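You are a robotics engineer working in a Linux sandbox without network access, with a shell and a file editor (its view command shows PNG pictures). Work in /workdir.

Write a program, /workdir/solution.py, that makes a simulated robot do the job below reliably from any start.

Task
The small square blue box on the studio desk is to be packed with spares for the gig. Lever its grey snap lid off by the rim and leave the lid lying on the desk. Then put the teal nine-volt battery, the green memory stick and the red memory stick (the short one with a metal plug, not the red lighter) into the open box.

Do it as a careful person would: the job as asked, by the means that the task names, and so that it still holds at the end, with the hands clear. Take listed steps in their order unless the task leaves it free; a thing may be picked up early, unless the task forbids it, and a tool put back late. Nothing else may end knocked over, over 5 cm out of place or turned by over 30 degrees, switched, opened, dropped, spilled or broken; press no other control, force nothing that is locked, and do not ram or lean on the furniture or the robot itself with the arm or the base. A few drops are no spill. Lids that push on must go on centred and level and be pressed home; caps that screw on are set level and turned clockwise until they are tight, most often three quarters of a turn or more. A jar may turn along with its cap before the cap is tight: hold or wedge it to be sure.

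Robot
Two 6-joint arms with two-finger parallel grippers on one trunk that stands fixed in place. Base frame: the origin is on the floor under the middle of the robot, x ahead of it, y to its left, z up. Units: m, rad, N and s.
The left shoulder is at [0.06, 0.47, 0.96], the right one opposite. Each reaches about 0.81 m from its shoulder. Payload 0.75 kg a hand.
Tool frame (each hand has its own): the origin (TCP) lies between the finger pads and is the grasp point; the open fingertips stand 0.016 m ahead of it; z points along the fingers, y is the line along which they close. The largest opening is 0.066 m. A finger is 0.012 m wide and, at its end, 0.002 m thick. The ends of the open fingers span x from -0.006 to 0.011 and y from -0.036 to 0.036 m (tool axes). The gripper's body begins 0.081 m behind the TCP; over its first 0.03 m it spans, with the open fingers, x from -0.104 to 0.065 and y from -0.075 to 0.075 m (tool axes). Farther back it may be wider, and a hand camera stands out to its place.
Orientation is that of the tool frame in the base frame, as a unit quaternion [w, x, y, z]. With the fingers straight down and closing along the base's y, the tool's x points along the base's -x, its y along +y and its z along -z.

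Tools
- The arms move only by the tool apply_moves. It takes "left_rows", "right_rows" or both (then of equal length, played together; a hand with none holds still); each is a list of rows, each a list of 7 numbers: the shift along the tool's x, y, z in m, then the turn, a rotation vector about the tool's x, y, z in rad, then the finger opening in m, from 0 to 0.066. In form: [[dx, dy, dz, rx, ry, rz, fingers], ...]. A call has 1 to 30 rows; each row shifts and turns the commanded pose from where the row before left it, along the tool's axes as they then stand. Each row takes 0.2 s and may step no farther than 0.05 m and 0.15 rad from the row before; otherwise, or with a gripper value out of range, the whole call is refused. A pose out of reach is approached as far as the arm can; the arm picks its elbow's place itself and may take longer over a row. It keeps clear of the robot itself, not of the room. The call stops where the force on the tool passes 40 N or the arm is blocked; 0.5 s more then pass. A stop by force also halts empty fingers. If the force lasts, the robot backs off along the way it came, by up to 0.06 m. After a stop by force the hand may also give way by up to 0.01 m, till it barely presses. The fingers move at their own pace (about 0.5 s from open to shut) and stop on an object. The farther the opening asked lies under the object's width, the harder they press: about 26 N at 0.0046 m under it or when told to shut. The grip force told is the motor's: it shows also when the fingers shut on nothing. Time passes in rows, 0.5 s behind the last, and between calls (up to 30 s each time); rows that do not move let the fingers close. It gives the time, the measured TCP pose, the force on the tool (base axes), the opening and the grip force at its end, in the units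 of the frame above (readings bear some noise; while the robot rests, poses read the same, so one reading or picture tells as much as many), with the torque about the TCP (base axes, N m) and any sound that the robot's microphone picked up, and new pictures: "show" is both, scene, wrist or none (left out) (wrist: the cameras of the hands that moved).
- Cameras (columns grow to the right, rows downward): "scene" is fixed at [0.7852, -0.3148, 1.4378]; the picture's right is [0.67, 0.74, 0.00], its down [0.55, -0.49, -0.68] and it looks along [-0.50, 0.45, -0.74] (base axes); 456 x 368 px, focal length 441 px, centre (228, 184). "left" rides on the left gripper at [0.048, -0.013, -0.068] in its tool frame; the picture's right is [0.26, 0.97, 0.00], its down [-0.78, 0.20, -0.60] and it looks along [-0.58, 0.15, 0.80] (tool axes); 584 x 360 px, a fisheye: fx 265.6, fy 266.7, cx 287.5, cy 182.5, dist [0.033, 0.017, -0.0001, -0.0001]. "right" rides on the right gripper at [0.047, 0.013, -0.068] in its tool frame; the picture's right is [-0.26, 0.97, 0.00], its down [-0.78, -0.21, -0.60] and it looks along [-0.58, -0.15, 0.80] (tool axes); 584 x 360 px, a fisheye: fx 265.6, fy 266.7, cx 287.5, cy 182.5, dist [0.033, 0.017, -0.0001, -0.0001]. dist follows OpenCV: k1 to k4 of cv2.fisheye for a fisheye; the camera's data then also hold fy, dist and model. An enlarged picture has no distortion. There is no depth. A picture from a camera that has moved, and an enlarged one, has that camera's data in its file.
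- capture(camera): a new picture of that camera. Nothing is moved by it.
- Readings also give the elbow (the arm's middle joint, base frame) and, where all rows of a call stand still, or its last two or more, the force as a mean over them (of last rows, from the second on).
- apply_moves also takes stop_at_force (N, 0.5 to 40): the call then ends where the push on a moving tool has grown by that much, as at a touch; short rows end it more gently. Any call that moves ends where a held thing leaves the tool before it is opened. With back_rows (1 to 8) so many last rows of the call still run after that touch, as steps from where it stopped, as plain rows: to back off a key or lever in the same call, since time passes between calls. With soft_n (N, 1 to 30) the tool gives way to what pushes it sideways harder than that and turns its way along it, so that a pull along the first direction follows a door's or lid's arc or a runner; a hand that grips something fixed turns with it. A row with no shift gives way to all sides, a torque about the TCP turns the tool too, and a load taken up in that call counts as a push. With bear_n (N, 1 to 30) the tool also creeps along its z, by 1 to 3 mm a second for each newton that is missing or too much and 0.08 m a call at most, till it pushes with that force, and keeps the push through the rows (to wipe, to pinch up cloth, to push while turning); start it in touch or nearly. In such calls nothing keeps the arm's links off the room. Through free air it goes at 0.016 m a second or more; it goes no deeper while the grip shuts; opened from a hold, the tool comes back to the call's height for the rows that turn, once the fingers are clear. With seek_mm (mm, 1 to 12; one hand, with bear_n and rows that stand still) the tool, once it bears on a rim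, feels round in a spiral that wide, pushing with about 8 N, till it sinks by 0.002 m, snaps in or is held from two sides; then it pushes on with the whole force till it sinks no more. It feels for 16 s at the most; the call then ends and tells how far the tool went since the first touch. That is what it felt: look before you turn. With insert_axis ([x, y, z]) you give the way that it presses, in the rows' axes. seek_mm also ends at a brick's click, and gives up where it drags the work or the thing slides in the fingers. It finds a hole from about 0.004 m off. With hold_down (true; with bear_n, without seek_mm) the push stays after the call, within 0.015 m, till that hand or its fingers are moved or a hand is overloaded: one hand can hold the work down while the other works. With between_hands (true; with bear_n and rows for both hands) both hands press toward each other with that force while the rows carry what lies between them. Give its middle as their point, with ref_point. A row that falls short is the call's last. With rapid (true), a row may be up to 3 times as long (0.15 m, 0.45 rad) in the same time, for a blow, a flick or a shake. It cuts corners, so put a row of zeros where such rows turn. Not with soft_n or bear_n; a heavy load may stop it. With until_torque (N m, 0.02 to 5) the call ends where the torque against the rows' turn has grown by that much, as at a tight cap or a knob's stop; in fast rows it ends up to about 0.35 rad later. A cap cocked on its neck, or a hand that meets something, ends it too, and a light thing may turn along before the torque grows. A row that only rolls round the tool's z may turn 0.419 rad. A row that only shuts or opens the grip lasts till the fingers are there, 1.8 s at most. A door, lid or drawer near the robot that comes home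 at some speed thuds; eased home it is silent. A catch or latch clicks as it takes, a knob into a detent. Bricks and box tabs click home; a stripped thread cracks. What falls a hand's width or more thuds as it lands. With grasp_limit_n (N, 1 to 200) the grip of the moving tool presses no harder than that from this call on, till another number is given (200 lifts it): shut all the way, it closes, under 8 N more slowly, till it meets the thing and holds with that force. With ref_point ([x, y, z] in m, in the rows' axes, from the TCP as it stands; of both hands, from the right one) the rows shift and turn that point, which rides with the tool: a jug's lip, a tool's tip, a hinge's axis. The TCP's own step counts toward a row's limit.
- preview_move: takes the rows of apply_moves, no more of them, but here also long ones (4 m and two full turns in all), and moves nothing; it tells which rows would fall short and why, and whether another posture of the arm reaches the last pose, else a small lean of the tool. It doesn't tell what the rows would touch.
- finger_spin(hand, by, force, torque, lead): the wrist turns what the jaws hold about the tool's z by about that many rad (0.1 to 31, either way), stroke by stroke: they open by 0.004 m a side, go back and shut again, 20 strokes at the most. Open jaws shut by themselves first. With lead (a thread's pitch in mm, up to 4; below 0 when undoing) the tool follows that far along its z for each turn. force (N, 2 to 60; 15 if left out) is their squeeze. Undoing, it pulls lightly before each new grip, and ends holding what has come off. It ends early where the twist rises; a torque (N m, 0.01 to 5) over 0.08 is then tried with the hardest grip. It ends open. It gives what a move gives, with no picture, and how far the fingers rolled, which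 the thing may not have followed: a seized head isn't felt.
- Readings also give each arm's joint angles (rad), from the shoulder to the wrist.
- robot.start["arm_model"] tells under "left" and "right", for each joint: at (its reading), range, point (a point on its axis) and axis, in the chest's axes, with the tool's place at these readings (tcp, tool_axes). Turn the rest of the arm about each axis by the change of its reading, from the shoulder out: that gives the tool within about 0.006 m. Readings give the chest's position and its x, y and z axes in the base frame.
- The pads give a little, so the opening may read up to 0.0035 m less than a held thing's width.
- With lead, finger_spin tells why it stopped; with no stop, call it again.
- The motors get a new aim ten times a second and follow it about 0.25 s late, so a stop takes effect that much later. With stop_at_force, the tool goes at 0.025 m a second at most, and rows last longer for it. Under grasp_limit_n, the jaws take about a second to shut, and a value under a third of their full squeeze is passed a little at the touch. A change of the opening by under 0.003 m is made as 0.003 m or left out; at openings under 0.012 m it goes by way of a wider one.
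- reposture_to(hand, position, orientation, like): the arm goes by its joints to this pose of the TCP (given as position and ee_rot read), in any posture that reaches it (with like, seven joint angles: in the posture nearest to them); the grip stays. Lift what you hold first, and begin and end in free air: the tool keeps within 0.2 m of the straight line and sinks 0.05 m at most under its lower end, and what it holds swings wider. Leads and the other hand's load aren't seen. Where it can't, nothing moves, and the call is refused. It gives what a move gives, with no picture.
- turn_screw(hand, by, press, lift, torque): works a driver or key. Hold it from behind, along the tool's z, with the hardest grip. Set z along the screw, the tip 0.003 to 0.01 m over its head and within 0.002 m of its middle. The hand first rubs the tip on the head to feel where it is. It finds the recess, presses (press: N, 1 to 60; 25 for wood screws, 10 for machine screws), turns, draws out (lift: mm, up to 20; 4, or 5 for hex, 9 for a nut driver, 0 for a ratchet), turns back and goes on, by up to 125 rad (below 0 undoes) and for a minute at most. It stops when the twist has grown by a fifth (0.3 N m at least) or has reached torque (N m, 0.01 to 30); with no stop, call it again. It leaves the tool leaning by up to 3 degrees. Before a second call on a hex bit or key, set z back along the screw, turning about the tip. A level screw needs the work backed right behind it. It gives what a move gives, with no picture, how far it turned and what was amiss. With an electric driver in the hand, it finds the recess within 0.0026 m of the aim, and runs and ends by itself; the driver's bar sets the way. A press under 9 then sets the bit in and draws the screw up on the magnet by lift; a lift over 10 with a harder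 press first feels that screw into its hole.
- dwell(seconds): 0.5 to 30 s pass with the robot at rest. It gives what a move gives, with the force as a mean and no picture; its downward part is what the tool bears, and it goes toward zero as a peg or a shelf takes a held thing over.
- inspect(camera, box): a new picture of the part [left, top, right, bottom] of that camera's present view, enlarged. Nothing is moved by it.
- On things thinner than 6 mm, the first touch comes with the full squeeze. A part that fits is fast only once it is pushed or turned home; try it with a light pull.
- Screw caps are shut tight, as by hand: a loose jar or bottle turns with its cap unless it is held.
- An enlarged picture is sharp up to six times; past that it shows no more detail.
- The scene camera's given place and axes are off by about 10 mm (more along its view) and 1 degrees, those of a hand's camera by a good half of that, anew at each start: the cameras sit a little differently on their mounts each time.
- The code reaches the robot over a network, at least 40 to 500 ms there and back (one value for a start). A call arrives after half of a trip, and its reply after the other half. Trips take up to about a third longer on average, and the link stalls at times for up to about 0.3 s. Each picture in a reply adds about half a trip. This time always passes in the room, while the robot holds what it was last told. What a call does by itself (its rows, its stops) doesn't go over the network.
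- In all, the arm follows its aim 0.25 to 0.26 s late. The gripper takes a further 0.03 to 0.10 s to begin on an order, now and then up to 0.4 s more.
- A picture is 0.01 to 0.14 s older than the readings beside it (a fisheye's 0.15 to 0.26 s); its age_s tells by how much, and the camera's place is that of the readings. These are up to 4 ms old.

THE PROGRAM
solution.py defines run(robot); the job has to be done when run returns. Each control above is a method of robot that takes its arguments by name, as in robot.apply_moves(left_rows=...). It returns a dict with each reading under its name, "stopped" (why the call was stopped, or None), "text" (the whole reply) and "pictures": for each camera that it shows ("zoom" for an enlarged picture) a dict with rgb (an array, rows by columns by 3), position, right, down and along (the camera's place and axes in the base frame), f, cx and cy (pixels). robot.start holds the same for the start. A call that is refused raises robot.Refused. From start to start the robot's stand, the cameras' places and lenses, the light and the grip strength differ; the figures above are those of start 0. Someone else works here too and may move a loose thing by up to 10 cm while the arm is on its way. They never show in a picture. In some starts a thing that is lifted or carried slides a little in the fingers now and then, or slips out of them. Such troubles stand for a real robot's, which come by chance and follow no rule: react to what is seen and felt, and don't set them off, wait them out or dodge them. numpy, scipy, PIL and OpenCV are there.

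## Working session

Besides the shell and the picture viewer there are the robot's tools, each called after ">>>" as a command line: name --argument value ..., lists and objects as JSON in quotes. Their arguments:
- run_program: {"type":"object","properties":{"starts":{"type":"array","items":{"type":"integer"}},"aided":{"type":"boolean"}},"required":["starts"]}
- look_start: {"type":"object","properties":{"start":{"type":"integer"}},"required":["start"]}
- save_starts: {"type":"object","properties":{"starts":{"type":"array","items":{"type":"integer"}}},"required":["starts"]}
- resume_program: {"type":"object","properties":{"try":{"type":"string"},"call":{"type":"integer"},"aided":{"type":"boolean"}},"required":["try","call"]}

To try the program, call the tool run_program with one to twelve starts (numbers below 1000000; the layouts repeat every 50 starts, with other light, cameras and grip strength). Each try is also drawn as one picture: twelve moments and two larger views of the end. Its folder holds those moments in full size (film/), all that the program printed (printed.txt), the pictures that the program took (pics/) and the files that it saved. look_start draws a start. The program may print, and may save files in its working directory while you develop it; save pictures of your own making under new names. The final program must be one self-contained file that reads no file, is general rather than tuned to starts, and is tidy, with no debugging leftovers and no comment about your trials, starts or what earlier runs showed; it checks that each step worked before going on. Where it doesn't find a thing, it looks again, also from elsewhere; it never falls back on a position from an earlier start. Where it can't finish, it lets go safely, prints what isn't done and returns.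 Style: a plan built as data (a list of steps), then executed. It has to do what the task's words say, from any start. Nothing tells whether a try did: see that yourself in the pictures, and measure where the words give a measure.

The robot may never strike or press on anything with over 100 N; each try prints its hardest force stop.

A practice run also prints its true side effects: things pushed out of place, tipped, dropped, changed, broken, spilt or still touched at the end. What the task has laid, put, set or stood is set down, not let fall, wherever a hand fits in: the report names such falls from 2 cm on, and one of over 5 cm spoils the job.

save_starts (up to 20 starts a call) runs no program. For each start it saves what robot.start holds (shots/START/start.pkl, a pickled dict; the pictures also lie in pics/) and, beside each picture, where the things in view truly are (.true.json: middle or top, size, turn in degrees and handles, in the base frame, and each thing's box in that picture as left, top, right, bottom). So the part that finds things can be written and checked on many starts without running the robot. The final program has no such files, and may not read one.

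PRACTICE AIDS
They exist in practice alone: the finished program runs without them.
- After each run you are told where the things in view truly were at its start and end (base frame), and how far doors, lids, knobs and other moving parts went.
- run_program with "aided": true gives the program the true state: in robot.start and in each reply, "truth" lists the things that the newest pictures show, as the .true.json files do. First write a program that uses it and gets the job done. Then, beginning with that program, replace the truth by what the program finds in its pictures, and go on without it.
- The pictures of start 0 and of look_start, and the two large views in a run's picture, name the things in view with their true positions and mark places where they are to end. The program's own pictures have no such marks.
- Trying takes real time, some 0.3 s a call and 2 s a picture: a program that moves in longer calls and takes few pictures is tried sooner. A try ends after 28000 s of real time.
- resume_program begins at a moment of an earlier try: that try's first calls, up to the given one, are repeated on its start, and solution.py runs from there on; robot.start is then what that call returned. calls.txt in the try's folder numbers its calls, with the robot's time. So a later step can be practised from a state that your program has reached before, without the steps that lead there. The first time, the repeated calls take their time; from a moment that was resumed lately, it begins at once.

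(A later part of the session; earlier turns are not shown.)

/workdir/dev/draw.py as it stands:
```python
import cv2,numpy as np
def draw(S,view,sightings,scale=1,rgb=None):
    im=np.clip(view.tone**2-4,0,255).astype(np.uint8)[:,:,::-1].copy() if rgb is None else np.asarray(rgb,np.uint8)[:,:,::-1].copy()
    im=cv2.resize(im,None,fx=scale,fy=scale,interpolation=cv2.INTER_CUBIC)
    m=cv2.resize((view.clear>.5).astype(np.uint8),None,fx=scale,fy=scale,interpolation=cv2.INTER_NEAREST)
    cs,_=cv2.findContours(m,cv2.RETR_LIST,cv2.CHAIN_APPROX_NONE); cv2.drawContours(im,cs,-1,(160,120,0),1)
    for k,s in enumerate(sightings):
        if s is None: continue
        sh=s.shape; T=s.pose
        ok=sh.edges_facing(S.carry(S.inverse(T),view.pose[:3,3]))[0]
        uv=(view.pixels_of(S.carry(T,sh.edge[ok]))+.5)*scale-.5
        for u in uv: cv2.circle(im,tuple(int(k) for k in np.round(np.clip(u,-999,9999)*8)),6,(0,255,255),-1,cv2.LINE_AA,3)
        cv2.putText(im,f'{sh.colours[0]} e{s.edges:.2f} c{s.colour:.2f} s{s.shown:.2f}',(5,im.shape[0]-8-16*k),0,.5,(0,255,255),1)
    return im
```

```bash
cd /workdir && cat src/a_vision.py
```

```text
"""Lever the lid off the blue box, lay it on the desk and pack the spares into the box.

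Things are found by fitting block models to the pictures. Each hand works from what its own
camera sees, close to the target, since the joint readings alone are not exact enough.
"""
from collections import Counter, namedtuple

import cv2
import numpy as np
from scipy.optimize import least_squares
from scipy.spatial.transform import Rotation

# ---------------------------------------------------------------- geometry

UP = np.array([0.0, 0.0, 1.0])


def unit(v):
    v = np.asarray(v, float)
    return v / (np.linalg.norm(v, axis=-1, keepdims=True) + 1e-12)


def ramp(x, zero, one):
    return np.clip((x - zero) / (one - zero), 0, 1)


def turn(rotvec):
    return Rotation.from_rotvec(rotvec).as_matrix()


def yawed(degrees):
    return turn(np.radians(degrees) * UP)


def pose(rotation=None, position=(0, 0, 0)):
    T = np.eye(4)
    T[:3, :3] = np.eye(3) if rotation is None else rotation
    T[:3, 3] = position
    return T


def inverse(T):
    return pose(T[:3, :3].T, -T[:3, :3].T @ T[:3, 3])


def carry(T, points):
    return np.asarray(points) @ T[:3, :3].T + T[:3, 3]


def shifted(T, by):
    return pose(T[:3, :3], T[:3, 3] + by)


def nudged(T, x):
    """T shifted by x[:3] and turned about its own origin by the rotation vector x[3:]."""
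    return pose(turn(x[3:]) @ T[:3, :3], T[:3, 3] + x[:3])


def twist(A, B):
    """The nudge that takes A to B."""
    return np.r_[B[:3, 3] - A[:3, 3], Rotation.from_matrix(B[:3, :3] @ A[:3, :3].T).as_rotvec()]


def heading(T):
    return np.degrees(np.arctan2(T[1, 0], T[0, 0]))


def lean(T):
    return np.degrees(np.arccos(np.clip(T[2, 2], -1, 1)))


def upright(T):
    return pose(yawed(heading(T)), T[:3, 3])


def apart(A, B):
    return np.linalg.norm(A[:3, 3] - B[:3, 3])


def wrapped(degrees, period=360):
    return (degrees + period / 2) % period - period / 2


def grid(*axes):
    return np.stack(np.meshgrid(*axes, indexing="ij"), -1)


def cuboid(low, high):
    """A convex solid as (normals, offsets) of its bounding planes."""
    return np.vstack([np.eye(3), -np.eye(3)]), np.r_[high, -np.asarray(low, float)]


def moved_solid(T, solid):
    normals = solid[0] @ T[:3, :3].T
    return normals, solid[1] + normals @ T[:3, 3]


def ray_hits(eye, rays, solid):
    normals, offsets = solid
    rate = rays @ normals.T
    t = (offsets - normals @ eye) / np.where(abs(rate) < 1e-9, 1e-9, rate)
    return np.where(rate < 0, t, 0).max(-1) < np.where(rate >= 0, t, np.inf).min(-1)


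# ---------------------------------------------------------------- the things

# How well a pixel suits a colour, from log(R/G), log(G/B) and its brightness.
COLOURS = {
    "teal": lambda a, b, v: ramp(a, 0.3, -0.2) * ramp(abs(b), 0.25, 0.12) * ramp(v, 20, 45),
    "green": lambda a, b, v: ramp(a, 0.25, -0.05) * ramp(b, 0.12, 0.3),
    "red": lambda a, b, v: ramp(a * (1 + 1.5 * ramp(v, 140, 210)), 0.45, 1.35) * ramp(abs(b), 0.45, 0.25) * ramp(v, 15, 30),
    "metal": lambda a, b, v: ramp(abs(a - 0.2), 0.75, 0.4) * ramp(b, 0.25, 0.1),
    "grey": lambda a, b, v: ramp(abs(a - 0.42), 0.5, 0.25) * ramp(abs(b - 0.15), 0.24, 0.1),
    "blue": lambda a, b, v: ramp(b + 0.25 * a, 0.02, -0.14) * ramp(v, 130, 90),
}


class Shape:
    """Coloured blocks (low corner, high corner, colour; in mm) as points on their edges and faces.

    The origin is the middle of the underside. The first block gives the telling colour.
    A lettered shape has print on its faces that must not be taken for its outline.
    """

    def __init__(self, *blocks, rounding=0.0, lettered=False):
        self.rounding, self.lettered = rounding / 1000, lettered
        self.colours = [colour for _, _, colour in blocks]
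        self.blocks = [(np.array(low) / 1000, np.array(high) / 1000) for low, high, _ in blocks]
        self.size = np.max([b[1] for b in self.blocks], 0) - np.min([b[0] for b in self.blocks], 0)
        self.middle = self.size[2] / 2 * UP
        self.corners = np.vstack([grid(*zip(*block)).reshape(-1, 3) for block in self.blocks])
        spacing, axes, edges, faces = self.size[0] / 15, np.eye(3), [], []
        for k, (low, high) in enumerate(self.blocks):
            mid, half = (low + high) / 2, np.diag(high - low) / 2
            for i, j, m in ((0, 1, 2), (1, 2, 0), (2, 0, 1)):
                along = self._steps(2 * half[i, i] / spacing)
                for s, t in grid((-1, 1), (-1, 1)).reshape(-1, 2):
                    edges += [(k, mid + s * half[j] + t * half[m] + u * half[i], axes[i], s * axes[j], t * axes[m])
                              for u in along]
                across = grid(self._steps(half[j, j] / spacing / 1.3), self._steps(half[m, m] / spacing / 1.3))
                faces += [(k, mid + s * half[i] + 0.9 * (u * half[j] + v * half[m]), s * axes[i])
                          for s in (-1, 1) for u, v in across.reshape(-1, 2)]
        edges = [e for e in edges if not self._covered(e[0], e[1])]
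        faces = [f for f in faces if not self._covered(f[0], f[1])]
        _, self.edge, self.edge_way, self.edge_side_a, self.edge_side_b = map(np.array, zip(*edges))
        self.face_block, self.face, self.face_normal = map(np.array, zip(*faces))

    @staticmethod
    def _steps(count):
        count = int(round(count))
        return (2 * np.arange(count) + 1) / max(count, 1) - 1

    def _covered(self, own, point):
        return any(k != own and (point > low - 1e-5).all() and (point < high + 1e-5).all()
                   for k, (low, high) in enumerate(self.blocks))

    def solids(self, T, margin=0.0):
        return [moved_solid(T, cuboid(low - margin, high + margin)) for low, high in self.blocks]

    def edges_facing(self, eye):
        """Which edge points show from these eyes, and which of them lie on the outline rather than on a crease."""
        view = unit(eye[..., None, :] - self.edge)
        a, b = (view * self.edge_side_a).sum(-1), (view * self.edge_side_b).sum(-1)
        return (a * b < 0) | (np.minimum(a, b) > 0.25), a * b < 0

    def inside_print(self, view, pixels, normals, gap):
        """How surely the shape's own colour goes on to both sides of these edge pixels."""
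        if not self.lettered:
            return 0.0
        sides = [view.sample(view.colour[self.colours[0]], pixels + side * gap * normals) for side in (-1, 1)]
        return ramp(np.minimum(*sides), 0.6, 0.9)

    def rounded_edges(self, eye):
        """Where the edge points appear from this eye, as the edges are not sharp."""
        diagonal = self.edge_side_a + self.edge_side_b
        tangent = unit(np.cross(self.edge_way, eye - self.edge))
        outward = (tangent * diagonal).sum(1, keepdims=True)
        return self.edge + self.rounding * (np.where(abs(outward) > 1, tangent * np.sign(outward), unit(diagonal))
                                            - diagonal)


def stick(colour):
    return Shape(((-26, -9, 0), (14, 9, 8), colour), ((14, -6, 1.7), (26, 6, 6.3), "metal"), rounding=1.5)


SHUT_BOX = Shape(((-35, -35, 0), (35, 35, 42), "blue"), ((-36, -36, 42), (36, 36, 64), "grey"))
OPEN_BOX = Shape(((-35, -35, 0), (35, 35, 42), "blue"), ((-33, -33, 42), (33, 33, 42.1), "blue"))
LID = Shape(((-36, -36, 0), (36, 36, 22), "grey"))
BATTERY = Shape(((-22.5, -13, 0), (22.5, 13, 17), "teal"), lettered=True)
BATTERY_ON_EDGE = Shape(((-22.5, -8.5, 0), (22.5, 8.5, 26), "teal"), lettered=True)
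GREEN_STICK, RED_STICK = stick("green"), stick("red")

# ---------------------------------------------------------------- the gripper

TIP_Z, TIP_BACK, TIP_FRONT = 0.016, -0.0025, 0.0078
TIP = np.array([(TIP_BACK + TIP_FRONT) / 2, 0, TIP_Z])
FLARE_FRONT, FLARE_BACK, FLARE_OUT, FLARE_IN = 0.198, 0.347, 0.436, 0.09


def finger_solids(opening, margin=0.0015):
    solids = []
    for s in (-1, 1):
        normals = np.array([[0, -s, -FLARE_IN], [0, s, FLARE_OUT], [1, 0, FLARE_FRONT],
                            [-1, 0, FLARE_BACK], [0, 0, 1]])
        offsets = np.array([-opening / 2, opening / 2 + 0.0005, TIP_FRONT, -TIP_BACK, 0])
        near, far = sorted([s * (opening / 2 + 0.002), s * (opening / 2 + 0.036)])
        solids += [(normals, offsets + normals[:, 2] * TIP_Z + margin),
                   cuboid([-0.03, near, -0.09], [0.022, far, -0.034])]
    return solids


def finger_outline(opening, eye):
    """Points and directions along those edges of the fingertips that the hand's camera sees."""
    lines = []
    for s in (-1, 1):
        front, back = (np.array([x, opening / 2 - 0.0001, TIP_Z]) for x in (TIP_FRONT, TIP_BACK))
        outer, inner = np.array([FLARE_FRONT, FLARE_OUT, -1]), np.array([-FLARE_BACK, FLARE_IN, -1])
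        ridge = front + [0, 0.0003, 0]
        own = [(ridge + 0.002 * outer, ridge + 0.025 * outer, 14)]
        if s * eye[1] < opening / 2 - 0.008:
            own += [(0.85 * front + 0.15 * back, 0.15 * front + 0.85 * back, 8),
                    (back + 0.002 * inner, back + 0.035 * inner, 14)]
        lines += [(p * [1, s, 1], q * [1, s, 1], n) for p, q, n in own]
    return (np.vstack([np.linspace(p, q, n) for p, q, n in lines]),
            np.vstack([np.tile(unit(q - p), (n, 1)) for p, q, n in lines]))


# ---------------------------------------------------------------- pictures

class View:
    """A picture, its lens, the camera's pose and a mask of what is not hidden in it."""

    def __init__(self, picture):
        rgb = np.asarray(picture["rgb"], np.float32)
        self.size = np.array(rgb.shape[1::-1])
        self.focal = np.array([picture["f"], picture.get("fy", picture["f"])], float)
        self.centre = np.array([picture["cx"], picture["cy"]], float)
        self.fisheye = np.array(picture["dist"], float) if picture.get("model") == "fisheye" else None
        u, _, v = np.linalg.svd(np.array([picture["right"], picture["down"], picture["along"]], float).T)
        self.pose = pose(u @ v, picture["position"])
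        self.tone = cv2.GaussianBlur(np.sqrt(rgb + 4), (0, 0), 0.7)
        smooth = cv2.GaussianBlur(rgb, (0, 0), 1.0)
        r, g, b = np.log(smooth + 8).transpose(2, 0, 1)
        self.hue = (r - g, g - b, smooth.mean(2))
        self.colour = {name: suits(*self.hue).astype(np.float32) for name, suits in COLOURS.items()}
        self.clear = np.zeros(rgb.shape[:2], np.float32)
        self.clear[3:-3, 3:-3] = 1
        if self.fisheye is not None:
            self.clear *= np.linalg.norm((self._pixels(1) - self.centre) / self.focal, axis=-1) < 1.13

    def _pixels(self, stride):
        return grid(*(np.arange((stride - 1) / 2, n, stride) for n in self.size)).transpose(1, 0, 2)

    def _bent(self, angle):
        return 1 + sum(k * angle ** (2 * i + 2) for i, k in enumerate(self.fisheye) if abs(k) > 1e-3)

    def hide(self, solids):
        """Masks out solids, given in the base frame."""
        rays = self.rays(self._pixels(2)) @ self.pose[:3, :3].T
        hidden = np.any([ray_hits(self.pose[:3, 3], rays, solid) for solid in solids], 0)
        self.clear *= 1 - cv2.resize(hidden.astype(np.uint8), tuple(self.size), interpolation=cv2.INTER_NEAREST)

    def project(self, points):
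        """Pixels of points given in the camera's frame."""
        if self.fisheye is None:
            return self.centre + self.focal * points[..., :2] / np.maximum(points[..., 2:], 1e-4)
        radius = np.hypot(points[..., :1], points[..., 1:2]) + 1e-12
        angle = np.arctan2(radius, points[..., 2:])
        return self.centre + self.focal * points[..., :2] * (angle * self._bent(angle) / radius)

    def pixels_of(self, points):
        """Pixels of points given in the base frame."""
        return self.project(carry(inverse(self.pose), points))

    def rays(self, pixels):
        q = (pixels - self.centre) / self.focal
        if self.fisheye is None:
            return unit(np.concatenate([q, np.ones_like(q[..., :1])], -1))
        angle = radius = np.linalg.norm(q, axis=-1, keepdims=True) + 1e-12
        for _ in range(6):
            angle = radius / self._bent(angle)
        return np.concatenate([q / radius * np.sin(angle), np.cos(angle)], -1)

    @staticmethod
    def sample(image, pixels):
        flat = np.asarray(pixels, np.float32).reshape(-1, 2)
        padded = np.concatenate([flat, np.zeros((-len(flat) % 1024, 2), np.float32)]).reshape(-1, 1024, 2)
        values = cv2.remap(image, padded, None, cv2.INTER_LINEAR, borderMode=cv2.BORDER_REPLICATE)
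        return values.reshape((-1,) + image.shape[2:])[:len(flat)].reshape(pixels.shape[:-1] + image.shape[2:])

    def edge_pixels(self, points, ways):
        """Pixels of edge points (camera's frame), and the edges' normals in the picture."""
        pixels = self.project(points)
        along = unit(self.project(points + 1e-4 * ways) - pixels)
        return pixels, along[..., ::-1] * [-1, 1]

    def step_across(self, pixels, normals, gap):
        a, b = self.sample(self.tone, pixels + gap * normals), self.sample(self.tone, pixels - gap * normals)
        return np.linalg.norm(a - b, axis=-1)

    def nearest_edges(self, pixels, normals, reach):
        """Where the likeliest edge lies along each normal, and how strong it is."""
        s = np.arange(-reach - 1.5, reach + 1.51, 0.5)
        line = pixels[:, None] + s[None, :, None] * normals[:, None]
        along = normals[:, None, ::-1] * [1, -1]
        profile = sum(self.sample(self.tone, line + side * along) for side in (-1.5, 0, 1.5)) / 3
        slope, s = np.linalg.norm(profile[:, 4:] - profile[:, :-4], axis=2), s[2:-2]
        peak = (slope[:, 1:-1] >= slope[:, :-2]) & (slope[:, 1:-1] >= slope[:, 2:])
        best = (peak * np.sqrt(slope[:, 1:-1]) * np.exp(-0.5 * (s[1:-1] / reach) ** 2)).argmax(1) + 1
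        before, at, after = (slope[np.arange(len(best)), best + k] for k in (-1, 0, 1))
        offset = s[best] + np.clip(0.25 * (before - after) / (before - 2 * at + after - 1e-9), -0.25, 0.25)
        return pixels + offset[:, None] * normals, at * peak.any(1)


def fit_mount(shots, nominal):
    """The camera's pose on the hand, from (view, opening) pairs that show the fingertips."""
    span = np.arange(-0.017, 0.0171, 0.001)
    offsets, rotation, score = grid(span, span, span[::2]).reshape(-1, 3), nominal[:3, :3], 0
    for view, opening in shots:
        points, ways = (a[::2] for a in finger_outline(opening, nominal[:3, 3]))
        pixels, normals = view.edge_pixels((points - nominal[:3, 3] - offsets[:, None]) @ rotation, ways @ rotation)
        score = score + np.sqrt(np.minimum(view.step_across(pixels, normals, 2.0), 5)).mean(1)
    x = np.r_[offsets[np.argmax(score)], 0, 0, 0]
    for reach in (5, 3, 2, 1.5):
        mount, matches, total = nudged(nominal, x), [], 0
        for view, opening in shots:
            points, ways = finger_outline(opening, mount[:3, 3])
            pixels, normals = view.edge_pixels(carry(inverse(mount), points), ways @ mount[:3, :3])
            found, strength = view.nearest_edges(pixels, normals, reach)
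            matches.append((view, *(a[strength > 0.5] for a in (points, found, normals))))
            total += len(points)

        def misses(x):
            back = inverse(nudged(nominal, x))
            return np.concatenate([((view.project(carry(back, p)) - q) * n).sum(1) for view, p, q, n in matches]
                                  + [40 * x[3:]])

        result = least_squares(misses, x, loss="cauchy", f_scale=reach / 4, x_scale=[1e-3] * 3 + [1e-2] * 3)
        x = result.x
    return nudged(nominal, x), (abs(result.fun[:-3]) < 0.7).sum() / total


# ---------------------------------------------------------------- finding things in a picture

Sighting = namedtuple("Sighting", "shape pose edges colour shown")
Spread = namedtuple("Spread", "side height tilt yaw")
CELL = 0.007
WORK_AREA = grid(np.arange(0.2, 0.75, CELL), np.arange(-0.45, 0.45, CELL), [0.0])[:, :, 0]
IN_REACH = np.hypot(WORK_AREA[..., 0] - 0.06, abs(WORK_AREA[..., 1]) - 0.47) < 0.72


class Poses:
    """Many poses of one shape (rotations, and places of its middle), weighed against one view at once."""

    def __init__(self, view, shape, rotations, middles):
        self.view, self.shape = view, shape
        self.rotations, self.middles = view.pose[:3, :3].T @ rotations, carry(inverse(view.pose), middles)
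        self.eyes = shape.middle - (self.middles[:, None] @ self.rotations)[:, 0]

    def _turned(self, vectors):
        return vectors @ self.rotations.transpose(0, 2, 1)

    def _placed(self, points):
        return self._turned(points - self.shape.middle) + self.middles[:, None]

    def colour(self):
        """How well the faces' colours suit, and the share of the shape that is in sight."""
        view, shape = self.view, self.shape
        pixels = view.project(self._placed(shape.face))
        facing = np.maximum((unit(self.eyes[:, None] - shape.face) * shape.face_normal).sum(-1), 0)
        seen, colour = facing * view.sample(view.clear, pixels), 1.0
        for k, name in enumerate(shape.colours):
            own = shape.face_block == k
            suits = (seen[:, own] * view.sample(view.colour[name], pixels[:, own])).sum(1)
            colour = colour * ((suits + 0.1) / (seen[:, own].sum(1) + 0.2)) ** (0.3 if k else 1)
        return colour, seen.sum(1) / (facing.sum(1) + 1e-9)

    def edges(self, gap):
        """How much the picture changes across the shape's edges."""
        view, shape, some = self.view, self.shape, slice(None, None, 2)
        pixels, normals = view.edge_pixels(self._placed(shape.edge[some]), self._turned(shape.edge_way[some]))
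        facing, outline = (mask[:, some] for mask in shape.edges_facing(self.eyes))
        seen = facing * view.sample(view.clear, pixels)
        steps = np.sqrt(np.minimum(view.step_across(pixels, normals, gap) / 4, 1))
        steps = steps - 1.5 * outline * shape.inside_print(view, pixels, normals, gap + 2)
        return (seen * steps).sum(1) / (seen.sum(1) + 3)


def anneal(view, shape, guess, spread, rng):
    """A rough pose near the guess, by drawing ever closer around the best poses so far."""
    middle = carry(guess, shape.middle)
    sight = middle - view.pose[:3, 3]
    sigma = np.array([spread.side, spread.side, spread.height, spread.tilt, spread.tilt, spread.yaw])
    ways = np.array([[1, 0, 0], [0, 1, 0], unit(sight) / max(abs(unit(sight)[2]), 0.4)])
    best = np.zeros((1, 6))
    for scale, count in ((1, 500), (0.5, 250), (0.3, 200), (0.15, 150), (0.08, 120)):
        x = np.vstack([best, best[rng.integers(len(best), size=count)] + scale * rng.normal(size=(count, 6))])
        d = x * sigma
        rotations = turn(d[:, 3:] * [1, 1, 0]) @ turn(d[:, 3:] * UP) @ guess[:3, :3]
        middles = middle + d[:, :3] @ ways
        gap = max(1.3, 0.6 * scale * spread.side * view.focal[0] / np.linalg.norm(sight))
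        poses = Poses(view, shape, rotations, middles)
        colour, shown = poses.colour()
        merit = (poses.edges(gap) + 0.6 * colour) * shown ** 0.15 - 0.015 * (x[:, 2:5] ** 2).sum(1)
        order = np.argsort(-merit)[:max(3, int(20 * scale))]
        best, top = x[order], order[0]
    return pose(rotations[top], middles[top] - rotations[top] @ shape.middle), merit[top]


def refine(view, shape, rough, level, spread):
    """Fits the shape's edges to the picture's; its tilt is held loosely to that of `level`."""
    centred, back = rough @ pose(None, shape.middle), inverse(view.pose)
    at = lambda x: nudged(centred, x) @ pose(None, -shape.middle)
    x, matched = np.zeros(6), np.zeros(1)
    for reach in (4, 2.5, 1.5):
        seen_as = back @ at(x)
        eye = inverse(seen_as)[:3, 3]
        points = shape.rounded_edges(eye)
        pixels, normals = view.edge_pixels(carry(seen_as, points), shape.edge_way @ seen_as[:3, :3].T)
        facing, outline = shape.edges_facing(eye)
        usable = facing & (view.sample(view.clear, pixels) > 0.99)
        if usable.sum() < 12:
            return Sighting(shape, rough, 0.0, 0.0, 0.0)
        points, normals = points[usable], normals[usable]
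        found, strength = view.nearest_edges(pixels[usable], normals, reach)
        weight = ramp(strength, 0.25, 1.0)

        def misses(x):
            T = at(x)
            off = ((view.project(carry(back @ T, points)) - found) * normals).sum(1)
            return np.r_[off * weight, 15 * x[:3], 1.2 * (T[:3, 2] - level[:3, 2]) / spread.tilt]

        result = least_squares(misses, x, loss="soft_l1", f_scale=reach / 6, x_scale=[1e-3] * 3 + [1e-2] * 3)
        x, matched = result.x, weight * (abs(result.fun[:-6]) < 0.9 * weight)
        matched = matched - outline[usable] * shape.inside_print(view, pixels[usable], normals, 4)
    T = at(x)
    colour, shown = Poses(view, shape, T[None, :3, :3], carry(T, shape.middle)[None]).colour()
    return Sighting(shape, T, matched.mean(), colour[0], shown[0])


def worth(sighting):
    return sighting.edges * sighting.colour * sighting.shown ** 0.15 if sighting else 0.0


def plausible(sighting):
    """Good enough for a thing that is expected there."""
    return sighting is not None and sighting.edges > 0.55 and sighting.colour > 0.2 and sighting.shown > 0.3


def convincing(sighting):
    return plausible(sighting) and worth(sighting) > 0.42


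def likely_places(view, shape, floor, count=10):
    """Poses on the level `floor` where a patch of the shape's colour and size stands out."""
    places, cells = WORK_AREA + floor * UP, shape.size[0] / CELL
    colour, shown = Poses(view, shape, np.eye(3)[None], places.reshape(-1, 3) + shape.middle).colour()
    suits = (colour * ramp(shown, 0.1, 0.5)).reshape(places.shape[:2])
    tone = (15 * view.sample(view.tone, view.pixels_of(places + 2 * shape.middle))).astype(np.uint8)
    oddness = np.linalg.norm(tone - cv2.medianBlur(tone, 2 * int(0.6 * cells) + 1).astype(float), axis=2)
    oddness = cv2.GaussianBlur(ramp(oddness, 4, 25), (0, 0), cells / 6)
    response = IN_REACH * suits * oddness * (1 + 2 * np.maximum(suits - cv2.GaussianBlur(suits, (0, 0), cells / 2), 0))
    window = np.ones((2 * int(cells / 3) + 1,) * 2, np.uint8)
    peaks = np.argwhere((response == cv2.dilate(response, window)) & (response > 0.02))
    peaks = peaks[np.argsort(-response[tuple(peaks.T)])][:count]
    return [pose(None, places[i, j]) for i, j in peaks]


def best_sighting(view, shape, guesses, spread):
    rng = np.random.default_rng(0)
    rough = sorted(((*anneal(view, shape, guess, spread, rng), guess) for guess in guesses), key=lambda r: -r[1])
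    return max((refine(view, shape, T, guess, spread) for T, _, guess in rough[:3]), key=worth, default=None)
```

```bash
cd /workdir && cat dev/hook.py dev/exp.py dev/tr.sh; ls runs 2>/dev/null | tail -5; ls -d */ 
```

```text
# ======== development hook
import sys as _sys, pickle as _pk, time as _tm
_sys.path.insert(0,'/workdir/dev')
from draw import draw as _draw
np.set_printoptions(precision=1,suppress=True,linewidth=200)
class _NS: pass
_S=_NS(); _S.carry=carry; _S.inverse=inverse
_log=open('trace.txt','w'); _st=dict(n=0,k=0,truth='')
def _p(*a): print(f"[{_st['n']}]",*a,file=_log,flush=True)
def _i(v): return ','.join(f'{k*1e3:.0f}' for k in v)
class _Robot:
    def __init__(s,r): s.r=r; s.start=r.start; s.Refused=r.Refused
    def __getattr__(s,name):
        def f(**kw):
            r=getattr(s.r,name)(**kw); _st['n']+=1
            if r.get('heard') or r.get('stopped'): _p('   HEARD',r.get('heard'),r.get('stopped'))
            if r.get('truth'):
                ts=[f"{t['name'].split()[-1]} {np.round(np.array(t['centre'])*1e3).astype(int).tolist()} y{t['yaw']:.0f} t{t['tilt']}" for t in r['truth'] if t['name'][:4] in('ear ','nine','memo')]
                new=[t for t in ts if t not in _st['truth']]
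                if new: _p('      TRUE',' | '.join(new)); _st['truth']=ts
            return r
        return f
def _wrap(name):
    f=getattr(Job,name)
    def g(self,*a,**k):
        _p('==',name,*[getattr(x,'name',x if isinstance(x,Grip) else '') for x in a]); return f(self,*a,**k)
    setattr(Job,name,g)
for _n in 'survey close_in spring_snap lever_up lay_lid check_lid pick let_go pass_over lower_into_box look_into_box recover'.split():
    if hasattr(Job,_n): _wrap(_n)
_drive=Job.drive
def _d(self,commands,*a,**k):
    r={}
    try: r=_drive(self,commands,*a,**k); return r
    except Setback as e: _p('   STOP',e); raise
    finally: _p('  ',' '.join(f"{x.name[0]} {_i(x.reading[:3,3])} lag {_i((x.reading-x.command)[:3,3])} w{x.width*1e3:.1f} f{x.squeeze:.0f}" for x in commands))
Job.drive=_d
_go=Job.go
def _g(self,goals,*a,**k):
    r=_go(self,goals,*a,**k)
    _p('      err',*[_i((x.tool-g)[:3,3]) for x,g in goals.items()])
    return r
Job.go=_g
_bs=best_sighting
def best_sighting(view,shape,guesses,spread):
    s=_bs(view,shape,guesses,spread); _st['k']+=1
    name=[k for k,v in globals().items() if v is shape][0]
    tag=f"v{_st['n']:03d}_{_st['k']:03d}_{name}"
    if s is not None:
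        _p(f"      {tag} {'near' if spread is NEAR else 'hand' if spread is IN_HAND else 'inbox' if spread is IN_BOX else 'wide'} e{s.edges:.2f} c{s.colour:.2f} s{s.shown:.2f} at {_i(s.pose[:3,3])} yaw{heading(s.pose):.0f} lean{lean(s.pose):.0f} d {_i((s.pose-guesses[0])[:3,3])}")
    cv2.imwrite(tag+'.jpg',_draw(_S,view,[s],1,view.rgb),[cv2.IMWRITE_JPEG_QUALITY,88])
    _pk.dump(dict(pic=view.pic,pose=view.pose,clear=view.clear>.5,shape=name,guesses=guesses,spread=tuple(spread),got=s and s[1:]),open(tag+'.pkl','wb'))
    return s
_vi=View.__init__
def _v(self,picture): _vi(self,picture); self.rgb=picture['rgb']; self.pic=picture
View.__init__=_v
_fm=fit_mount
def fit_mount(shots,nominal):
    T,q=_fm(shots,nominal); _p('   mount',(T-nominal)[:3,3]*1e3,round(q,2)); return T,q
_bd=bare_desk
def bare_desk(s):
    b=_bd(s); _st['k']+=1
    ims=[np.clip(v.sample(np.asarray(v.rgb,np.float32),v.pixels_of(x.pose[:3,3]+DESK_PATCH))*v.sample(v.clear,v.pixels_of(x.pose[:3,3]+DESK_PATCH))[...,None],0,255).astype(np.uint8)[:,:,::-1] for v,x in s]
    cv2.imwrite(f"bare{_st['n']:03d}.png",np.hstack([cv2.cvtColor((b*255).astype(np.uint8),cv2.COLOR_GRAY2BGR)]+ims)); return b
_run=run
def run(robot):
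    t=_tm.process_time(); _run(_Robot(robot)); _p('cpu',_tm.process_time()-t)
import numpy as np
from scipy.spatial.transform import Rotation as R
np.set_printoptions(precision=1,suppress=True,linewidth=200)
class X:
    """relative moves in base axes from a resumed state"""
    def __init__(s,robot,gl=0.045,gr=0.018):
        s.r=robot; s.last=robot.start; s.g=dict(left=gl,right=gr); s.n=0; s.tot=dict(left=np.zeros(3),right=np.zeros(3)); s.tp=''
        s.rot={h:s.R(h) for h in s.g}
    def R(s,h):
        w,x,y,z=s.last[h+'_ee_rot']; return R.from_quat([x,y,z,w]).as_matrix()
    def p(s,h): return np.array(s.last[h+'_position'])*1e3
    def go(s,l=(0,0,0),r=(0,0,0),gl=None,gr=None,n=1,tag='',show='scene',wl=(0,0,0),wr=(0,0,0),quiet=False,**kw):
        if gl is not None: s.g['left']=gl/1e3
        if gr is not None: s.g['right']=gr/1e3
        rows={}
        for h,d,w in(('left',l,wl),('right',r,wr)):
            d=np.array(d,float); s.tot[h]+=d; rows[h+'_rows']=[]
            for k in range(n):
                t=s.rot[h].T@np.radians(w)/n
                rows[h+'_rows'].append([*(s.rot[h].T@d/1e3/n),*t,s.g[h]]); s.rot[h]=s.rot[h]@R.from_rotvec(t).as_matrix()
        a=s.last=s.r.apply_moves(**rows,show=show,**kw); s.n+=1
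        t=' '.join(f"{t['name'][-3:]} {','.join(str(round(k*1e3)) for k in t['centre'])} y{t['yaw']:.0f} t{t['tilt']}" for t in a.get('truth') or [] if t['name'][:4]=='ear ')
        f=lambda v:','.join(f'{k:.0f}' for k in v)
        if not quiet or a.get('heard'): print(s.n,tag,' '.join(f"{h[0]} {','.join(f'{k:.1f}' for k in s.p(h))} c{f(s.tot[h])} F{f(a[h+'_ft_force'])} w{a[h+'_gripper_width']*1e3:.1f} f{a[h+'_finger_force']:.0f} |" for h in s.g),t if t!=s.tp else '',a.get('heard') or '',(a['stopped'] or '')[15:55])
        s.tp=t
        return bool(a.get('heard'))
class Pop(Exception): pass
def m(x,tag,gl=None,gr=None,**k):
    if x.go(tag=tag,gl=gl or x.last['left_gripper_width']*1e3,gr=gr or x.last['right_gripper_width']*1e3,**k): raise Pop
#!/bin/bash
# tr.sh RUN from to width : compact trace
f=$(ls -d /workdir/runs/$1*|head -1)/trace.txt
awk -v a=${2:-0} -v b=${3:-9999} '{n=substr($1,2)+0} n>=a&&n<=b' $f | sed -e 's/  */ /g' -e 's/\[ /[/g' -e 's/ \]/]/g' -e 's/, /,/g' | awk '{ if ($2=="err") {$1=""; printf "%s", $0} else if ($2=="TRUE") {$1="";$2=""; printf "\n  T%s", $0} else printf "\n%s",$0 } END{print ""}' | sed -E 's/^\[[0-9]+\] v([0-9]+_[0-9]+)_/ v\1 /' | cut -c1-${4:-200}
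042_start7
042_start8
043_start1
044_start1
045_start1
__pycache__/
dev/
pics/
runs/
shots/
src/
start0/
viz/
```

```bash
cd /workdir && sed -n 240,392p src/b_robot.py
```

```text
BOX = Thing("box", (SHUT_BOX, OPEN_BOX))
BOX_LID = Thing("lid", (LID,))
NINE_VOLT = Thing("battery", (BATTERY, BATTERY_ON_EDGE))
GREEN = Thing("green memory stick", (GREEN_STICK,))
RED = Thing("red memory stick", (RED_STICK,))

USUAL_DESK_HEIGHT = 0.75
NEAR, IN_HAND = Spread(0.007, 0.007, 0.04, 0.08), Spread(0.003, 0.003, 0.12, 0.04)
IN_BOX = Spread(0.008, 0.006, 0.15, 0.3)

# Where each hand's lower fingertip goes on the way to the lid: (out from the box's middle, over the desk).
LEVER_STATIONS = [((0.085, 0.110), (0.075, 0.120)), ((0.065, 0.065), (0.060, 0.082)),
                  ((0.048, 0.043), (0.045, 0.060)), ((0.0385, 0.0365), (0.0395, 0.0475))]
WEDGE_OPENING, LEVER_PITCH = 0.045, 32
PUSH_OPENING, PUSH_PITCH = 0.018, 40
LID_BITE, PINCHED_RIM = 0.014, 0.018


def squared(box):
    """The box's pose, turned by quarter turns to lie as nearly along the base's axes as it can."""
    return pose(yawed(wrapped(heading(box.pose), 90)), box.pose[:3, 3])


class Job:
    def __init__(self, robot):
        self.robot = robot
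        self.left, self.right = self.arms = Arm("left", robot.start), Arm("right", robot.start)
        self.known, self.ruled_out = {}, set()
        self.desk = USUAL_DESK_HEIGHT
        self.bed = BOX_FLOOR
        self.swing = 0
        self.searches = Counter()
        self.to_pack, self.handled = [NINE_VOLT, GREEN, RED], set()

    # ---- moving

    def drive(self, commands, openings=None, step=0.04, rest=0, pictures=False):
        """Moves the hands in straight lines to the commanded poses; gives the robot's last reply."""
        for arm, opening in (openings or {}).items():
            arm.opening = opening
        for _ in range(8):
            turns = {arm: Rotation.from_matrix(arm.command[:3, :3].T @ goal[:3, :3]).as_rotvec()
                     for arm, goal in commands.items()}
            count = int(max(max(apart(arm.command, goal) / step, np.linalg.norm(turns[arm]) / 0.12)
                            for arm, goal in commands.items())) + 1
            now, rows = min(count, 30 - rest), {}
            for arm, goal in commands.items():
                shift, own = (goal[:3, 3] - arm.command[:3, 3]) / count, []
                for _ in range(now):
                    own.append([*(shift @ arm.command[:3, :3]), *(turns[arm] / count), arm.opening])
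                    arm.command = pose(arm.command[:3, :3] @ turn(turns[arm] / count), arm.command[:3, 3] + shift)
                rows[arm.name + "_rows"] = np.array(own + [[0] * 6 + [arm.opening]] * rest).tolist()
            reply = self.robot.apply_moves(**rows, show="wrist" if pictures and now == count else "none")
            for arm in self.arms:
                arm.read(reply)
            stop = reply["stopped"] or next((key for key in reply if "out of reach" in key), None)
            if stop:
                for arm in self.arms if reply["stopped"] else commands:
                    arm.command = arm.reading
                if "left the tool" not in stop or any(arm.load for arm in commands):
                    raise Setback(stop)
            elif now == count:
                return reply
        raise Setback("the way is too long")

    def go(self, goals, openings=None, step=0.04, within=None, pictures=False):
        """Brings the tools to the goals, correcting from the readings till they are `within` that distance."""
        sinking = [arm for arm, goal in goals.items() if (arm.tool - goal)[2, 3] > max(0.012, 0.45 * apart(arm.tool, goal))]
        for _ in range(3 if within else 1):
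            reply = self.drive({arm: arm.command_for(goal) for arm, goal in goals.items()}, openings, step,
                               rest=1, pictures=pictures and not within)
            if not within or all(apart(arm.tool, goal) < within for arm, goal in goals.items()):
                break
        if pictures and not within:
            # A free descent shows how far the command truly is from where it was reckoned to be.
            for arm in sinking:
                arm.command = shifted(arm.command, np.clip((arm.tool - goals[arm])[:3, 3], -0.004, 0.004))
        return self.look(*goals, reply=reply) if pictures else None

    def set_jaws(self, arm, opening):
        self.drive({arm: arm.command}, {arm: opening}, rest=2)

    def rise(self, arm, height=0.11, step=0.025):
        """Lifts the tool straight up till it is at least that high over the desk."""
        for _ in range(3):
            missing = self.desk + height - arm.tool[2, 3]
            if missing < 0.007:
                break
            goal = shifted(arm.tool, missing * UP)
            while not arm.reaches(goal, 0.02):
                goal = shifted(goal, 0.003 * unit(arm.shoulder - goal[:3, 3]))
            self.go({arm: goal}, step=step)

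    def touch_down(self, arm, goal):
        """Lowers the tool to the goal, and on till what it holds comes to rest."""
        for deeper in (0, 0.006, 0.012, 0.018):
            aim = shifted(goal, -deeper * UP)
            self.go({arm: aim}, step=0.006)
            if (arm.tool - aim)[2, 3] > 0.0025:
                break

    def park(self, *arms):
        for arm in arms or self.arms:
            home = pose(aimed(0, 90), [0.3, 0.3 * arm.side, self.desk + 0.24])
            if apart(arm.tool, home) > 0.05:
                self.rise(arm, 0.13)
                arm.level = np.eye(3)
                self.go({arm: home})

    def take_turn(self, arm):
        """Gets the other arm out of the way, and this one high enough to travel."""
        self.park(self.left if arm is self.right else self.right)
        self.rise(arm, 0.12)

    # ---- looking

    def look(self, *arms, reply=None):
        pictures = (reply or {}).get("pictures") or {}
        return {arm: arm.view(pictures.get(arm.name) or self.robot.capture(camera=arm.name)["pictures"][arm.name])
                for arm in arms}

    def scene(self):
        return View(self.robot.capture(camera="scene")["pictures"]["scene"])

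    def spot(self, view, thing, expected=None):
        """The thing in this view, near where it is expected or else anywhere on the desk; or None."""
        near = expected and best_sighting(view, expected.shape, [expected.pose] * 3, NEAR)
        options = [near] if plausible(near) else []
        if not options or (worth(near) < 0.55 and near.edges < 0.85):
            floor, doubt = (self.desk, 0.03) if thing is BOX else (self.desk + 0.02, 0.045)
            for shape in (shape for shape in thing.shapes if shape not in self.ruled_out):
                spread = Spread(shape.size[1] / 5, 0.55 * doubt, 0.04, 0.5 if shape.size[0] == shape.size[1] else 2.0)
                seen = best_sighting(view, shape, likely_places(view, shape, floor), spread)
                if convincing(seen) and abs(seen.pose[2, 3] - floor) < doubt and lean(seen.pose) < 20:
                    options.append(seen)
        return max(options, key=worth, default=None)

    def note(self, arm, view, thing, expected=None):
        """Looks for the thing in a hand's view and remembers it where it is seen."""
        seen = self.spot(view, thing, expected or self.known.get(thing))
        if seen is None:
            return None
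        if thing is BOX:
            place = arm.level_by(seen.pose)
            view.pose, self.desk = arm.tool @ arm.mount, self.desk + 0.3 * (place[2, 3] - self.desk)
        else:
            place = pose(seen.pose[:3, :3], carry(seen.pose, seen.shape.middle) - seen.shape.middle)
        self.known[thing] = seen._replace(pose=upright(place))
        return self.known[thing]

    def follow(self, arm, view, thing, before, tolerance):
```

```bash
cd /workdir && cat solution.py | head -50; cat runs/045_start1/printed.txt; dev/tr.sh 043_start1 0 30 170 | grep -v -e wide
```

```text
import sys; sys.path.insert(0,'/workdir/dev')
from exp import *
def run(robot):
    x=X(robot)
    try:
        for i in range(5): m(x,'pre',l=(-1.5,-2.4,1),r=(-2.5,3,0),quiet=i<3)
        for i in range(10): m(x,'right up',r=(0,0,4))
    except Pop: pass
    x.go(show='both')
4 pre l 483.7,160.5,806.7 c-6,-10,4 F2,7,2 w45.9 f2 | r 487.2,93.8,818.3 c-10,12,0 F-18,-30,8 w18.7 f2 | box 492,134,771 y-90 t0 lid 492,134,803 y-90 t0  
5 pre l 483.8,160.5,805.8 c-8,-12,5 F11,8,-1 w45.6 f2 | r 487.1,94.1,818.3 c-12,15,0 F-14,-30,8 w18.7 f2 |   
6 right up l 483.7,160.5,805.7 c-8,-12,5 F9,8,0 w45.6 f2 | r 487.0,94.1,818.3 c-12,15,4 F-11,-26,5 w18.7 f2 |   
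7 right up l 483.5,160.4,805.6 c-8,-12,5 F10,9,0 w45.6 f2 | r 486.8,94.0,818.3 c-12,15,8 F-5,-19,3 w18.7 f2 |   
8 right up l 483.3,160.3,805.6 c-8,-12,5 F9,8,-0 w45.6 f1 | r 486.3,93.9,818.2 c-12,15,12 F-0,-12,0 w18.7 f2 |   
9 right up l 482.9,159.8,805.3 c-8,-12,5 F7,8,0 w45.6 f1 | r 485.7,93.5,818.1 c-12,15,16 F5,-3,-2 w19.0 f3 | box 491,134,771 y-90 t0 lid 491,134,803 y-91 t0  
10 right up l 482.6,159.6,805.3 c-8,-12,5 F7,9,-0 w45.6 f2 | r 484.7,93.2,818.5 c-12,15,20 F8,-0,-4 w19.0 f3 | box 491,133,771 y-91 t0 lid 491,133,803 y-91 t0  
11 right up l 482.1,159.2,805.4 c-8,-12,5 F6,8,-0 w45.6 f2 | r 484.1,93.1,818.5 c-12,15,24 F8,0,-6 w19.0 f2 | box 490,133,771 y-91 t0 lid 490,133,803 y-91 t0  
12 right up l 481.7,158.8,805.3 c-8,-12,5 F5,8,-0 w45.6 f2 | r 482.9,92.8,818.8 c-12,15,28 F6,-3,-6 w19.0 f2 | box 489,132,771 y-92 t0 lid 489,132,803 y-92 t0  
13 right up l 477.4,152.1,805.8 c-8,-12,5 F2,0,0 w44.9 f0 | r 473.4,98.9,819.6 c-12,15,32 F4,6,-7 w18.0 f0 | box 487,125,771 y-92 t0 lid 486,139,803 y-99 t0 pop 
14  l 475.5,149.4,806.0 c-8,-12,5 F2,0,-1 w44.9 f0 | r 468.4,102.8,820.3 c-12,15,32 F4,7,-7 w18.0 f0 | box 487,122,771 y-91 t0 lid 486,141,804 y-100 t3  

  T  box [490,130,771] y-90 t0 | battery [530,-90,792] y-90 t0 | stick [476,-30,787] y-90 t0 | stick [566,-20,787] y-90 t0 | lid [490,130,803] y-90 t0
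[1] l 412,285,1018 lag -0,-0,-4 w59.8 f0 r 330,-128,1009 lag -1,-1,-2 w59.8 f0
[2] l 396,284,1021 lag 3,-1,-6 w44.9 f0 r 312,-127,1009 lag 2,1,-7 w44.9 f0
[3] l 376,283,1026 lag 3,-2,-6 w25.2 f0 r 294,-125,1014 lag 3,3,-6 w25.2 f0
[3] mount [-0.9 -1.4 -5.3] 0.89
[3] mount [0.7 -0.3 -2.1] 0.94
[3] == survey left
[5] r 299,-301,990 lag 2,2,-1 w25.2 f0 err -1,-1,-0
[6] l 444,112,958 lag 1,1,4 w50.0 f0 err 1,-0,1
[7] l 412,175,957 lag 1,-3,-7 w59.8 f0 err 1,-3,1
 v007_009 SHUT_BOX near e0.96 c0.98 s0.96 at 495,154,744 yaw6 lean3 d 5,7,-7
 v008_010 SHUT_BOX near e0.98 c0.92 s1.00 at 504,111,748 yaw2 lean1 d 5,-32,1
[8] == close_in 
[9] l 496,230,883 lag -2,-2,1 w44.9 f0 r 504,62,883 lag -2,-2,0 w18.0 f0 err 3,1,-2 -2,0,-2
 v009_012 SHUT_BOX near e0.32 c0.51 s1.00 at 491,113,748 yaw3 lean4 d -8,-30,1
 v009_015 SHUT_BOX near e0.94 c0.79 s0.87 at 496,129,744 yaw5 lean5 d -3,-14,-4
[10] l 476,186,838 lag -4,0,4 w44.9 f0 r 491,69,848 lag 3,1,8 w18.0 f0 err -3,-2,1 1,1,1
 v010_016 SHUT_BOX near e0.91 c0.89 s0.93 at 475,123,741 yaw-2 lean2 d 0,1,-4
 v010_017 SHUT_BOX near e0.99 c0.90 s0.80 at 483,133,748 yaw5 lean1 d -2,-2,1
[11] l 479,168,815 lag -2,1,4 w44.9 f0 r 483,80,824 lag -0,-4,-0 w18.0 f0 err -1,-1,1 -0,-2,-2
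 v011_018 SHUT_BOX near e0.87 c0.79 s0.88 at 478,120,744 yaw-2 lean0 d 2,0,1
 v011_019 SHUT_BOX near e0.96 c0.88 s0.78 at 481,135,750 yaw5 lean0 d 0,1,2
  T  box [490,132,771] y-90 t0 | lid [490,132,803] y-90 t0
[12] l 481,160,809 lag -0,3,4 w44.9 f0 r 486,91,818 lag 2,-0,4 w18.4 f0 err -0,1,0 2,2,3
 v012_020 SHUT_BOX near e0.82 c0.79 s0.82 at 478,122,744 yaw-2 lean0 d 0,3,-0
 v012_021 SHUT_BOX near e0.92 c0.89 s0.77 at 482,137,750 yaw5 lean0 d 1,2,0
[12] == spring_snap 
  T  box [490,133,771] y-90 t0
[13] l 481,160,808 lag -0,4,3 w44.9 f0 r 485,91,818 lag 3,-1,-0 w18.4 f1
  T  box [490,132,771] y-90 t0
[14] l 481,160,807 lag 1,5,2 w45.2 f0 r 485,91,818 lag 4,-2,-5 w18.4 f0
[15] l 482,160,807 lag 2,6,2 w45.2 f0 r 485,91,818 lag 4,-4,-9 w18.7 f1
  T  box [490,132,771] y-91 t0 | lid [490,132,803] y-91 t0
[16] l 482,159,807 lag 3,7,2 w45.2 f1 r 484,91,818 lag 5,-5,-14 w18.4 f1
  T  box [489,131,771] y-91 t0 | lid [489,131,803] y-91 t0
[17] l 482,158,807 lag 4,7,2 w45.2 f0 r 483,90,819 lag 4,-7,-18 w18.4 f2
  T  box [488,131,771] y-91 t0 | lid [488,131,803] y-91 t0
[18] l 482,158,807 lag 5,8,2 w45.6 f1 r 482,90,819 lag 3,-8,-22 w18.7 f1
  T  box [489,130,772] y-92 t2 | lid [489,131,804] y-92 t2
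[19] l 482,157,806 lag 6,9,1 w45.6 f1 r 482,91,821 lag 4,-8,-24 w18.4 f2
  T  box [489,130,773] y-92 t3 | lid [489,132,805] y-92 t3
[20] l 483,157,806 lag 7,10,0 w45.6 f2 r 482,92,822 lag 4,-9,-23 w18.4 f2
  T  box [489,130,773] y-91 t4 | lid [489,132,806] y-91 t4
[21] l 482,157,805 lag 8,11,-0 w45.6 f1 r 483,92,824 lag 5,-10,-22 w18.4 f1
  T  box [489,130,775] y-90 t6 | lid [489,133,807] y-90 t6
[22] l 482,157,804 lag 9,13,-1 w45.6 f2 r 483,93,826 lag 6,-10,-19 w18.4 f1
  T  box [490,130,776] y-89 t9 | lid [490,135,808] y-89 t9
[23] l 481,157,803 lag 9,14,-2 w45.6 f2 r 484,94,829 lag 7,-11,-16 w18.4 f1
  T  box [489,129,777] y-90 t11 | lid [489,135,809] y-90 t11
[24] l 481,156,803 lag 9,15,-2 w45.9 f2 r 485,95,831 lag 9,-11,-15 w18.7 f2
  T  box [488,129,777] y-90 t11 | lid [488,135,809] y-90 t11
[25] l 481,156,803 lag 9,15,-2 w46.2 f3 r 485,95,831 lag 10,-12,-14 w18.7 f1
  T  box [489,129,778] y-90 t12 | lid [489,135,809] y-90 t12
[26] l 481,156,803 lag 9,16,-2 w46.2 f3 r 485,95,832 lag 12,-13,-14 w18.7 f2
  T  box [489,128,778] y-90 t12
[27] l 481,155,803 lag 10,17,-2 w46.6 f4 r 486,95,832 lag 13,-14,-13 w18.7 f2
[28] l 481,155,803 lag 11,18,-2 w46.6 f5 r 486,95,833 lag 15,-16,-13 w18.7 f2
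  T  lid [489,134,809] y-90 t12
[29] l 481,155,803 lag 12,19,-2 w46.6 f5 r 487,95,834 lag 17,-17,-12 w19.0 f2
  T  box [489,127,778] y-90 t12
[30] l 481,154,803 lag 12,20,-2 w46.6 f4 r 487,95,834 lag 19,-18,-12 w19.0 f3
```

```bash
cd /workdir && ls runs | tail -22 | tr '\n' ' '; for r in 039_start5 041_start3 042_start0 040_start2 040_start4; do d=$(ls -d runs/$r* 2>/dev/null | head -1); [ -n "$d" ] && { echo "--- $r"; dev/tr.sh $r 11 32 130 | grep -v -e wide -e "near" | sed -n '/spring_snap/,/lever_up/p' | cut -c1-120; }; done
```

```text
033_start5 034_start5 035_start5 036_start5 037_start5 038_start2 038_start5 039_start5 040_start1 040_start2 041_start0 041_start1 041_start3 042_start1 042_start10 042_start11 042_start6 042_start7 042_start8 043_start1 044_start1 045_start1 --- 039_start5
[12] == spring_snap 
  T  box [440,81,771] y-90 t0 | lid [440,81,803] y-90 t0
[13] l 436,114,810 lag -1,0,3 w45.0 f0 r 454,34,822 lag 4,-1,4 w18.6 f2
[14] l 437,114,810 lag -0,1,2 w45.0 f0 r 454,34,821 lag 5,-2,-1 w18.9 f2
  T  box [440,80,771] y-90 t0 | lid [440,80,803] y-90 t0
[15] l 437,113,809 lag 0,2,2 w45.3 f1 r 453,33,822 lag 6,-4,-5 w18.6 f2
  T  box [439,80,771] y-90 t0 | lid [439,80,803] y-90 t0
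[16] l 438,113,809 lag 1,3,2 w45.3 f1 r 452,33,822 lag 6,-5,-9 w18.3 f1
  T  box [438,79,771] y-90 t0 | lid [438,79,803] y-90 t0
[17] l 438,112,809 lag 2,4,2 w45.3 f1 r 450,34,822 lag 5,-6,-14 w18.6 f1
  T  box [438,79,771] y-91 t0 | lid [438,79,803] y-91 t0
[18] l 438,112,809 lag 3,5,2 w45.3 f1 r 450,33,822 lag 5,-8,-18 w18.3 f2
  T  box [437,78,771] y-91 t0 | lid [437,78,803] y-91 t0
[19] l 438,111,809 lag 3,5,2 w45.3 f1 r 449,33,822 lag 4,-10,-22 w18.6 f1
  T  box [436,77,772] y-91 t1 | lid [436,78,804] y-91 t1
[20] l 437,110,808 lag 4,6,1 w45.6 f1 r 448,33,824 lag 3,-11,-25 w18.6 f2
  T  box [437,77,773] y-91 t3 | lid [437,78,805] y-91 t3
[21] l 438,110,808 lag 5,7,1 w45.6 f1 r 448,34,826 lag 3,-11,-24 w18.6 f2
[22] HEARD pop None
  T  box [436,69,771] y-90 t0 | lid [436,87,805] y-90 t1
[22] l 432,102,809 lag -0,1,2 w45.0 f0 r 444,41,830 lag -2,-5,-19 w18.0 f0
[22] == lever_up
--- 041_start3
[12] == spring_snap 
  T  box [440,131,771] y-90 t0 | lid [440,131,803] y-90 t0
[13] l 436,162,811 lag -0,1,3 w45.1 f0 r 443,83,818 lag 0,-2,4 w17.9 f0
  T  box [440,130,771] y-90 t0 | lid [440,130,803] y-90 t0
[14] l 436,162,811 lag 0,2,2 w45.1 f0 r 443,83,818 lag 1,-4,-1 w18.2 f0
[15] l 436,161,811 lag 1,3,2 w45.1 f0 r 443,83,818 lag 1,-5,-5 w18.2 f1
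[16] l 436,161,811 lag 2,4,2 w45.1 f1 r 443,83,818 lag 2,-7,-10 w18.2 f1
  T  box [440,129,771] y-90 t0 | lid [440,129,803] y-90 t0
[17] l 436,160,811 lag 3,5,2 w45.1 f0 r 442,83,818 lag 2,-8,-14 w18.2 f1
  T  box [440,129,771] y-91 t1 | lid [440,129,804] y-91 t1
[18] l 436,160,810 lag 3,5,2 w45.4 f1 r 443,83,819 lag 2,-9,-17 w18.2 f1
  T  box [440,128,771] y-91 t1
[19] l 437,159,810 lag 5,6,2 w45.4 f2 r 443,83,819 lag 2,-10,-21 w18.6 f1
  T  box [441,128,772] y-91 t3 | lid [441,130,805] y-91 t3
[20] l 437,159,810 lag 6,7,1 w45.4 f1 r 444,84,821 lag 4,-11,-19 w18.6 f1
[21] HEARD pop None
  T  box [441,120,771] y-90 t0 | lid [442,137,804] y-94 t1
[21] l 433,152,811 lag 2,1,2 w45.1 f0 r 438,91,826 lag -2,-5,-15 w17.9 f0
[21] == lever_up
--- 040_start2
[12] == spring_snap 
[13] l 390,113,814 lag 2,1,3 w45.1 f0 r 390,37,811 lag 1,-1,4 w18.5 f2
[14] l 390,113,814 lag 3,2,3 w45.1 f1 r 390,37,811 lag 2,-2,-1 w18.5 f1
[15] l 391,112,814 lag 6,3,4 w45.1 f1 r 390,36,811 lag 2,-4,-5 w18.5 f1
  T  box [390,79,771] y-91 t0 | lid [390,79,803] y-91 t0
[16] l 391,111,814 lag 7,3,4 w45.1 f1 r 388,37,811 lag 2,-5,-9 w18.5 f2
  T  box [389,78,771] y-91 t0 | lid [389,78,803] y-91 t0
[17] l 390,111,813 lag 7,4,3 w45.1 f1 r 388,36,811 lag 2,-7,-14 w18.5 f2
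[18] l 389,110,813 lag 8,4,2 w45.5 f1 r 387,36,812 lag 2,-9,-18 w18.5 f2
  T  box [389,77,771] y-91 t0 | lid [389,77,804] y-91 t0
[19] l 388,109,812 lag 8,5,2 w45.5 f1 r 387,35,812 lag 2,-10,-22 w18.9 f2
  T  box [389,76,774] y-90 t5 | lid [389,79,806] y-90 t5
[20] l 388,109,812 lag 8,6,1 w45.5 f2 r 388,36,817 lag 3,-10,-22 w18.5 f1
[21] HEARD pop None
  T  box [389,75,774] y-90 t4 | lid [389,81,806] y-90 t5
[21] l 388,108,812 lag 9,7,1 w45.1 f0 r 389,38,819 lag 3,-10,-20 w18.1 f0
  T  box [388,69,771] y-90 t0 | lid [388,87,804] y-91 t1
[22] l 382,102,812 lag 3,2,2 w45.1 f0 r 384,44,823 lag -1,-5,-16 w18.1 f0
[22] == lever_up
```

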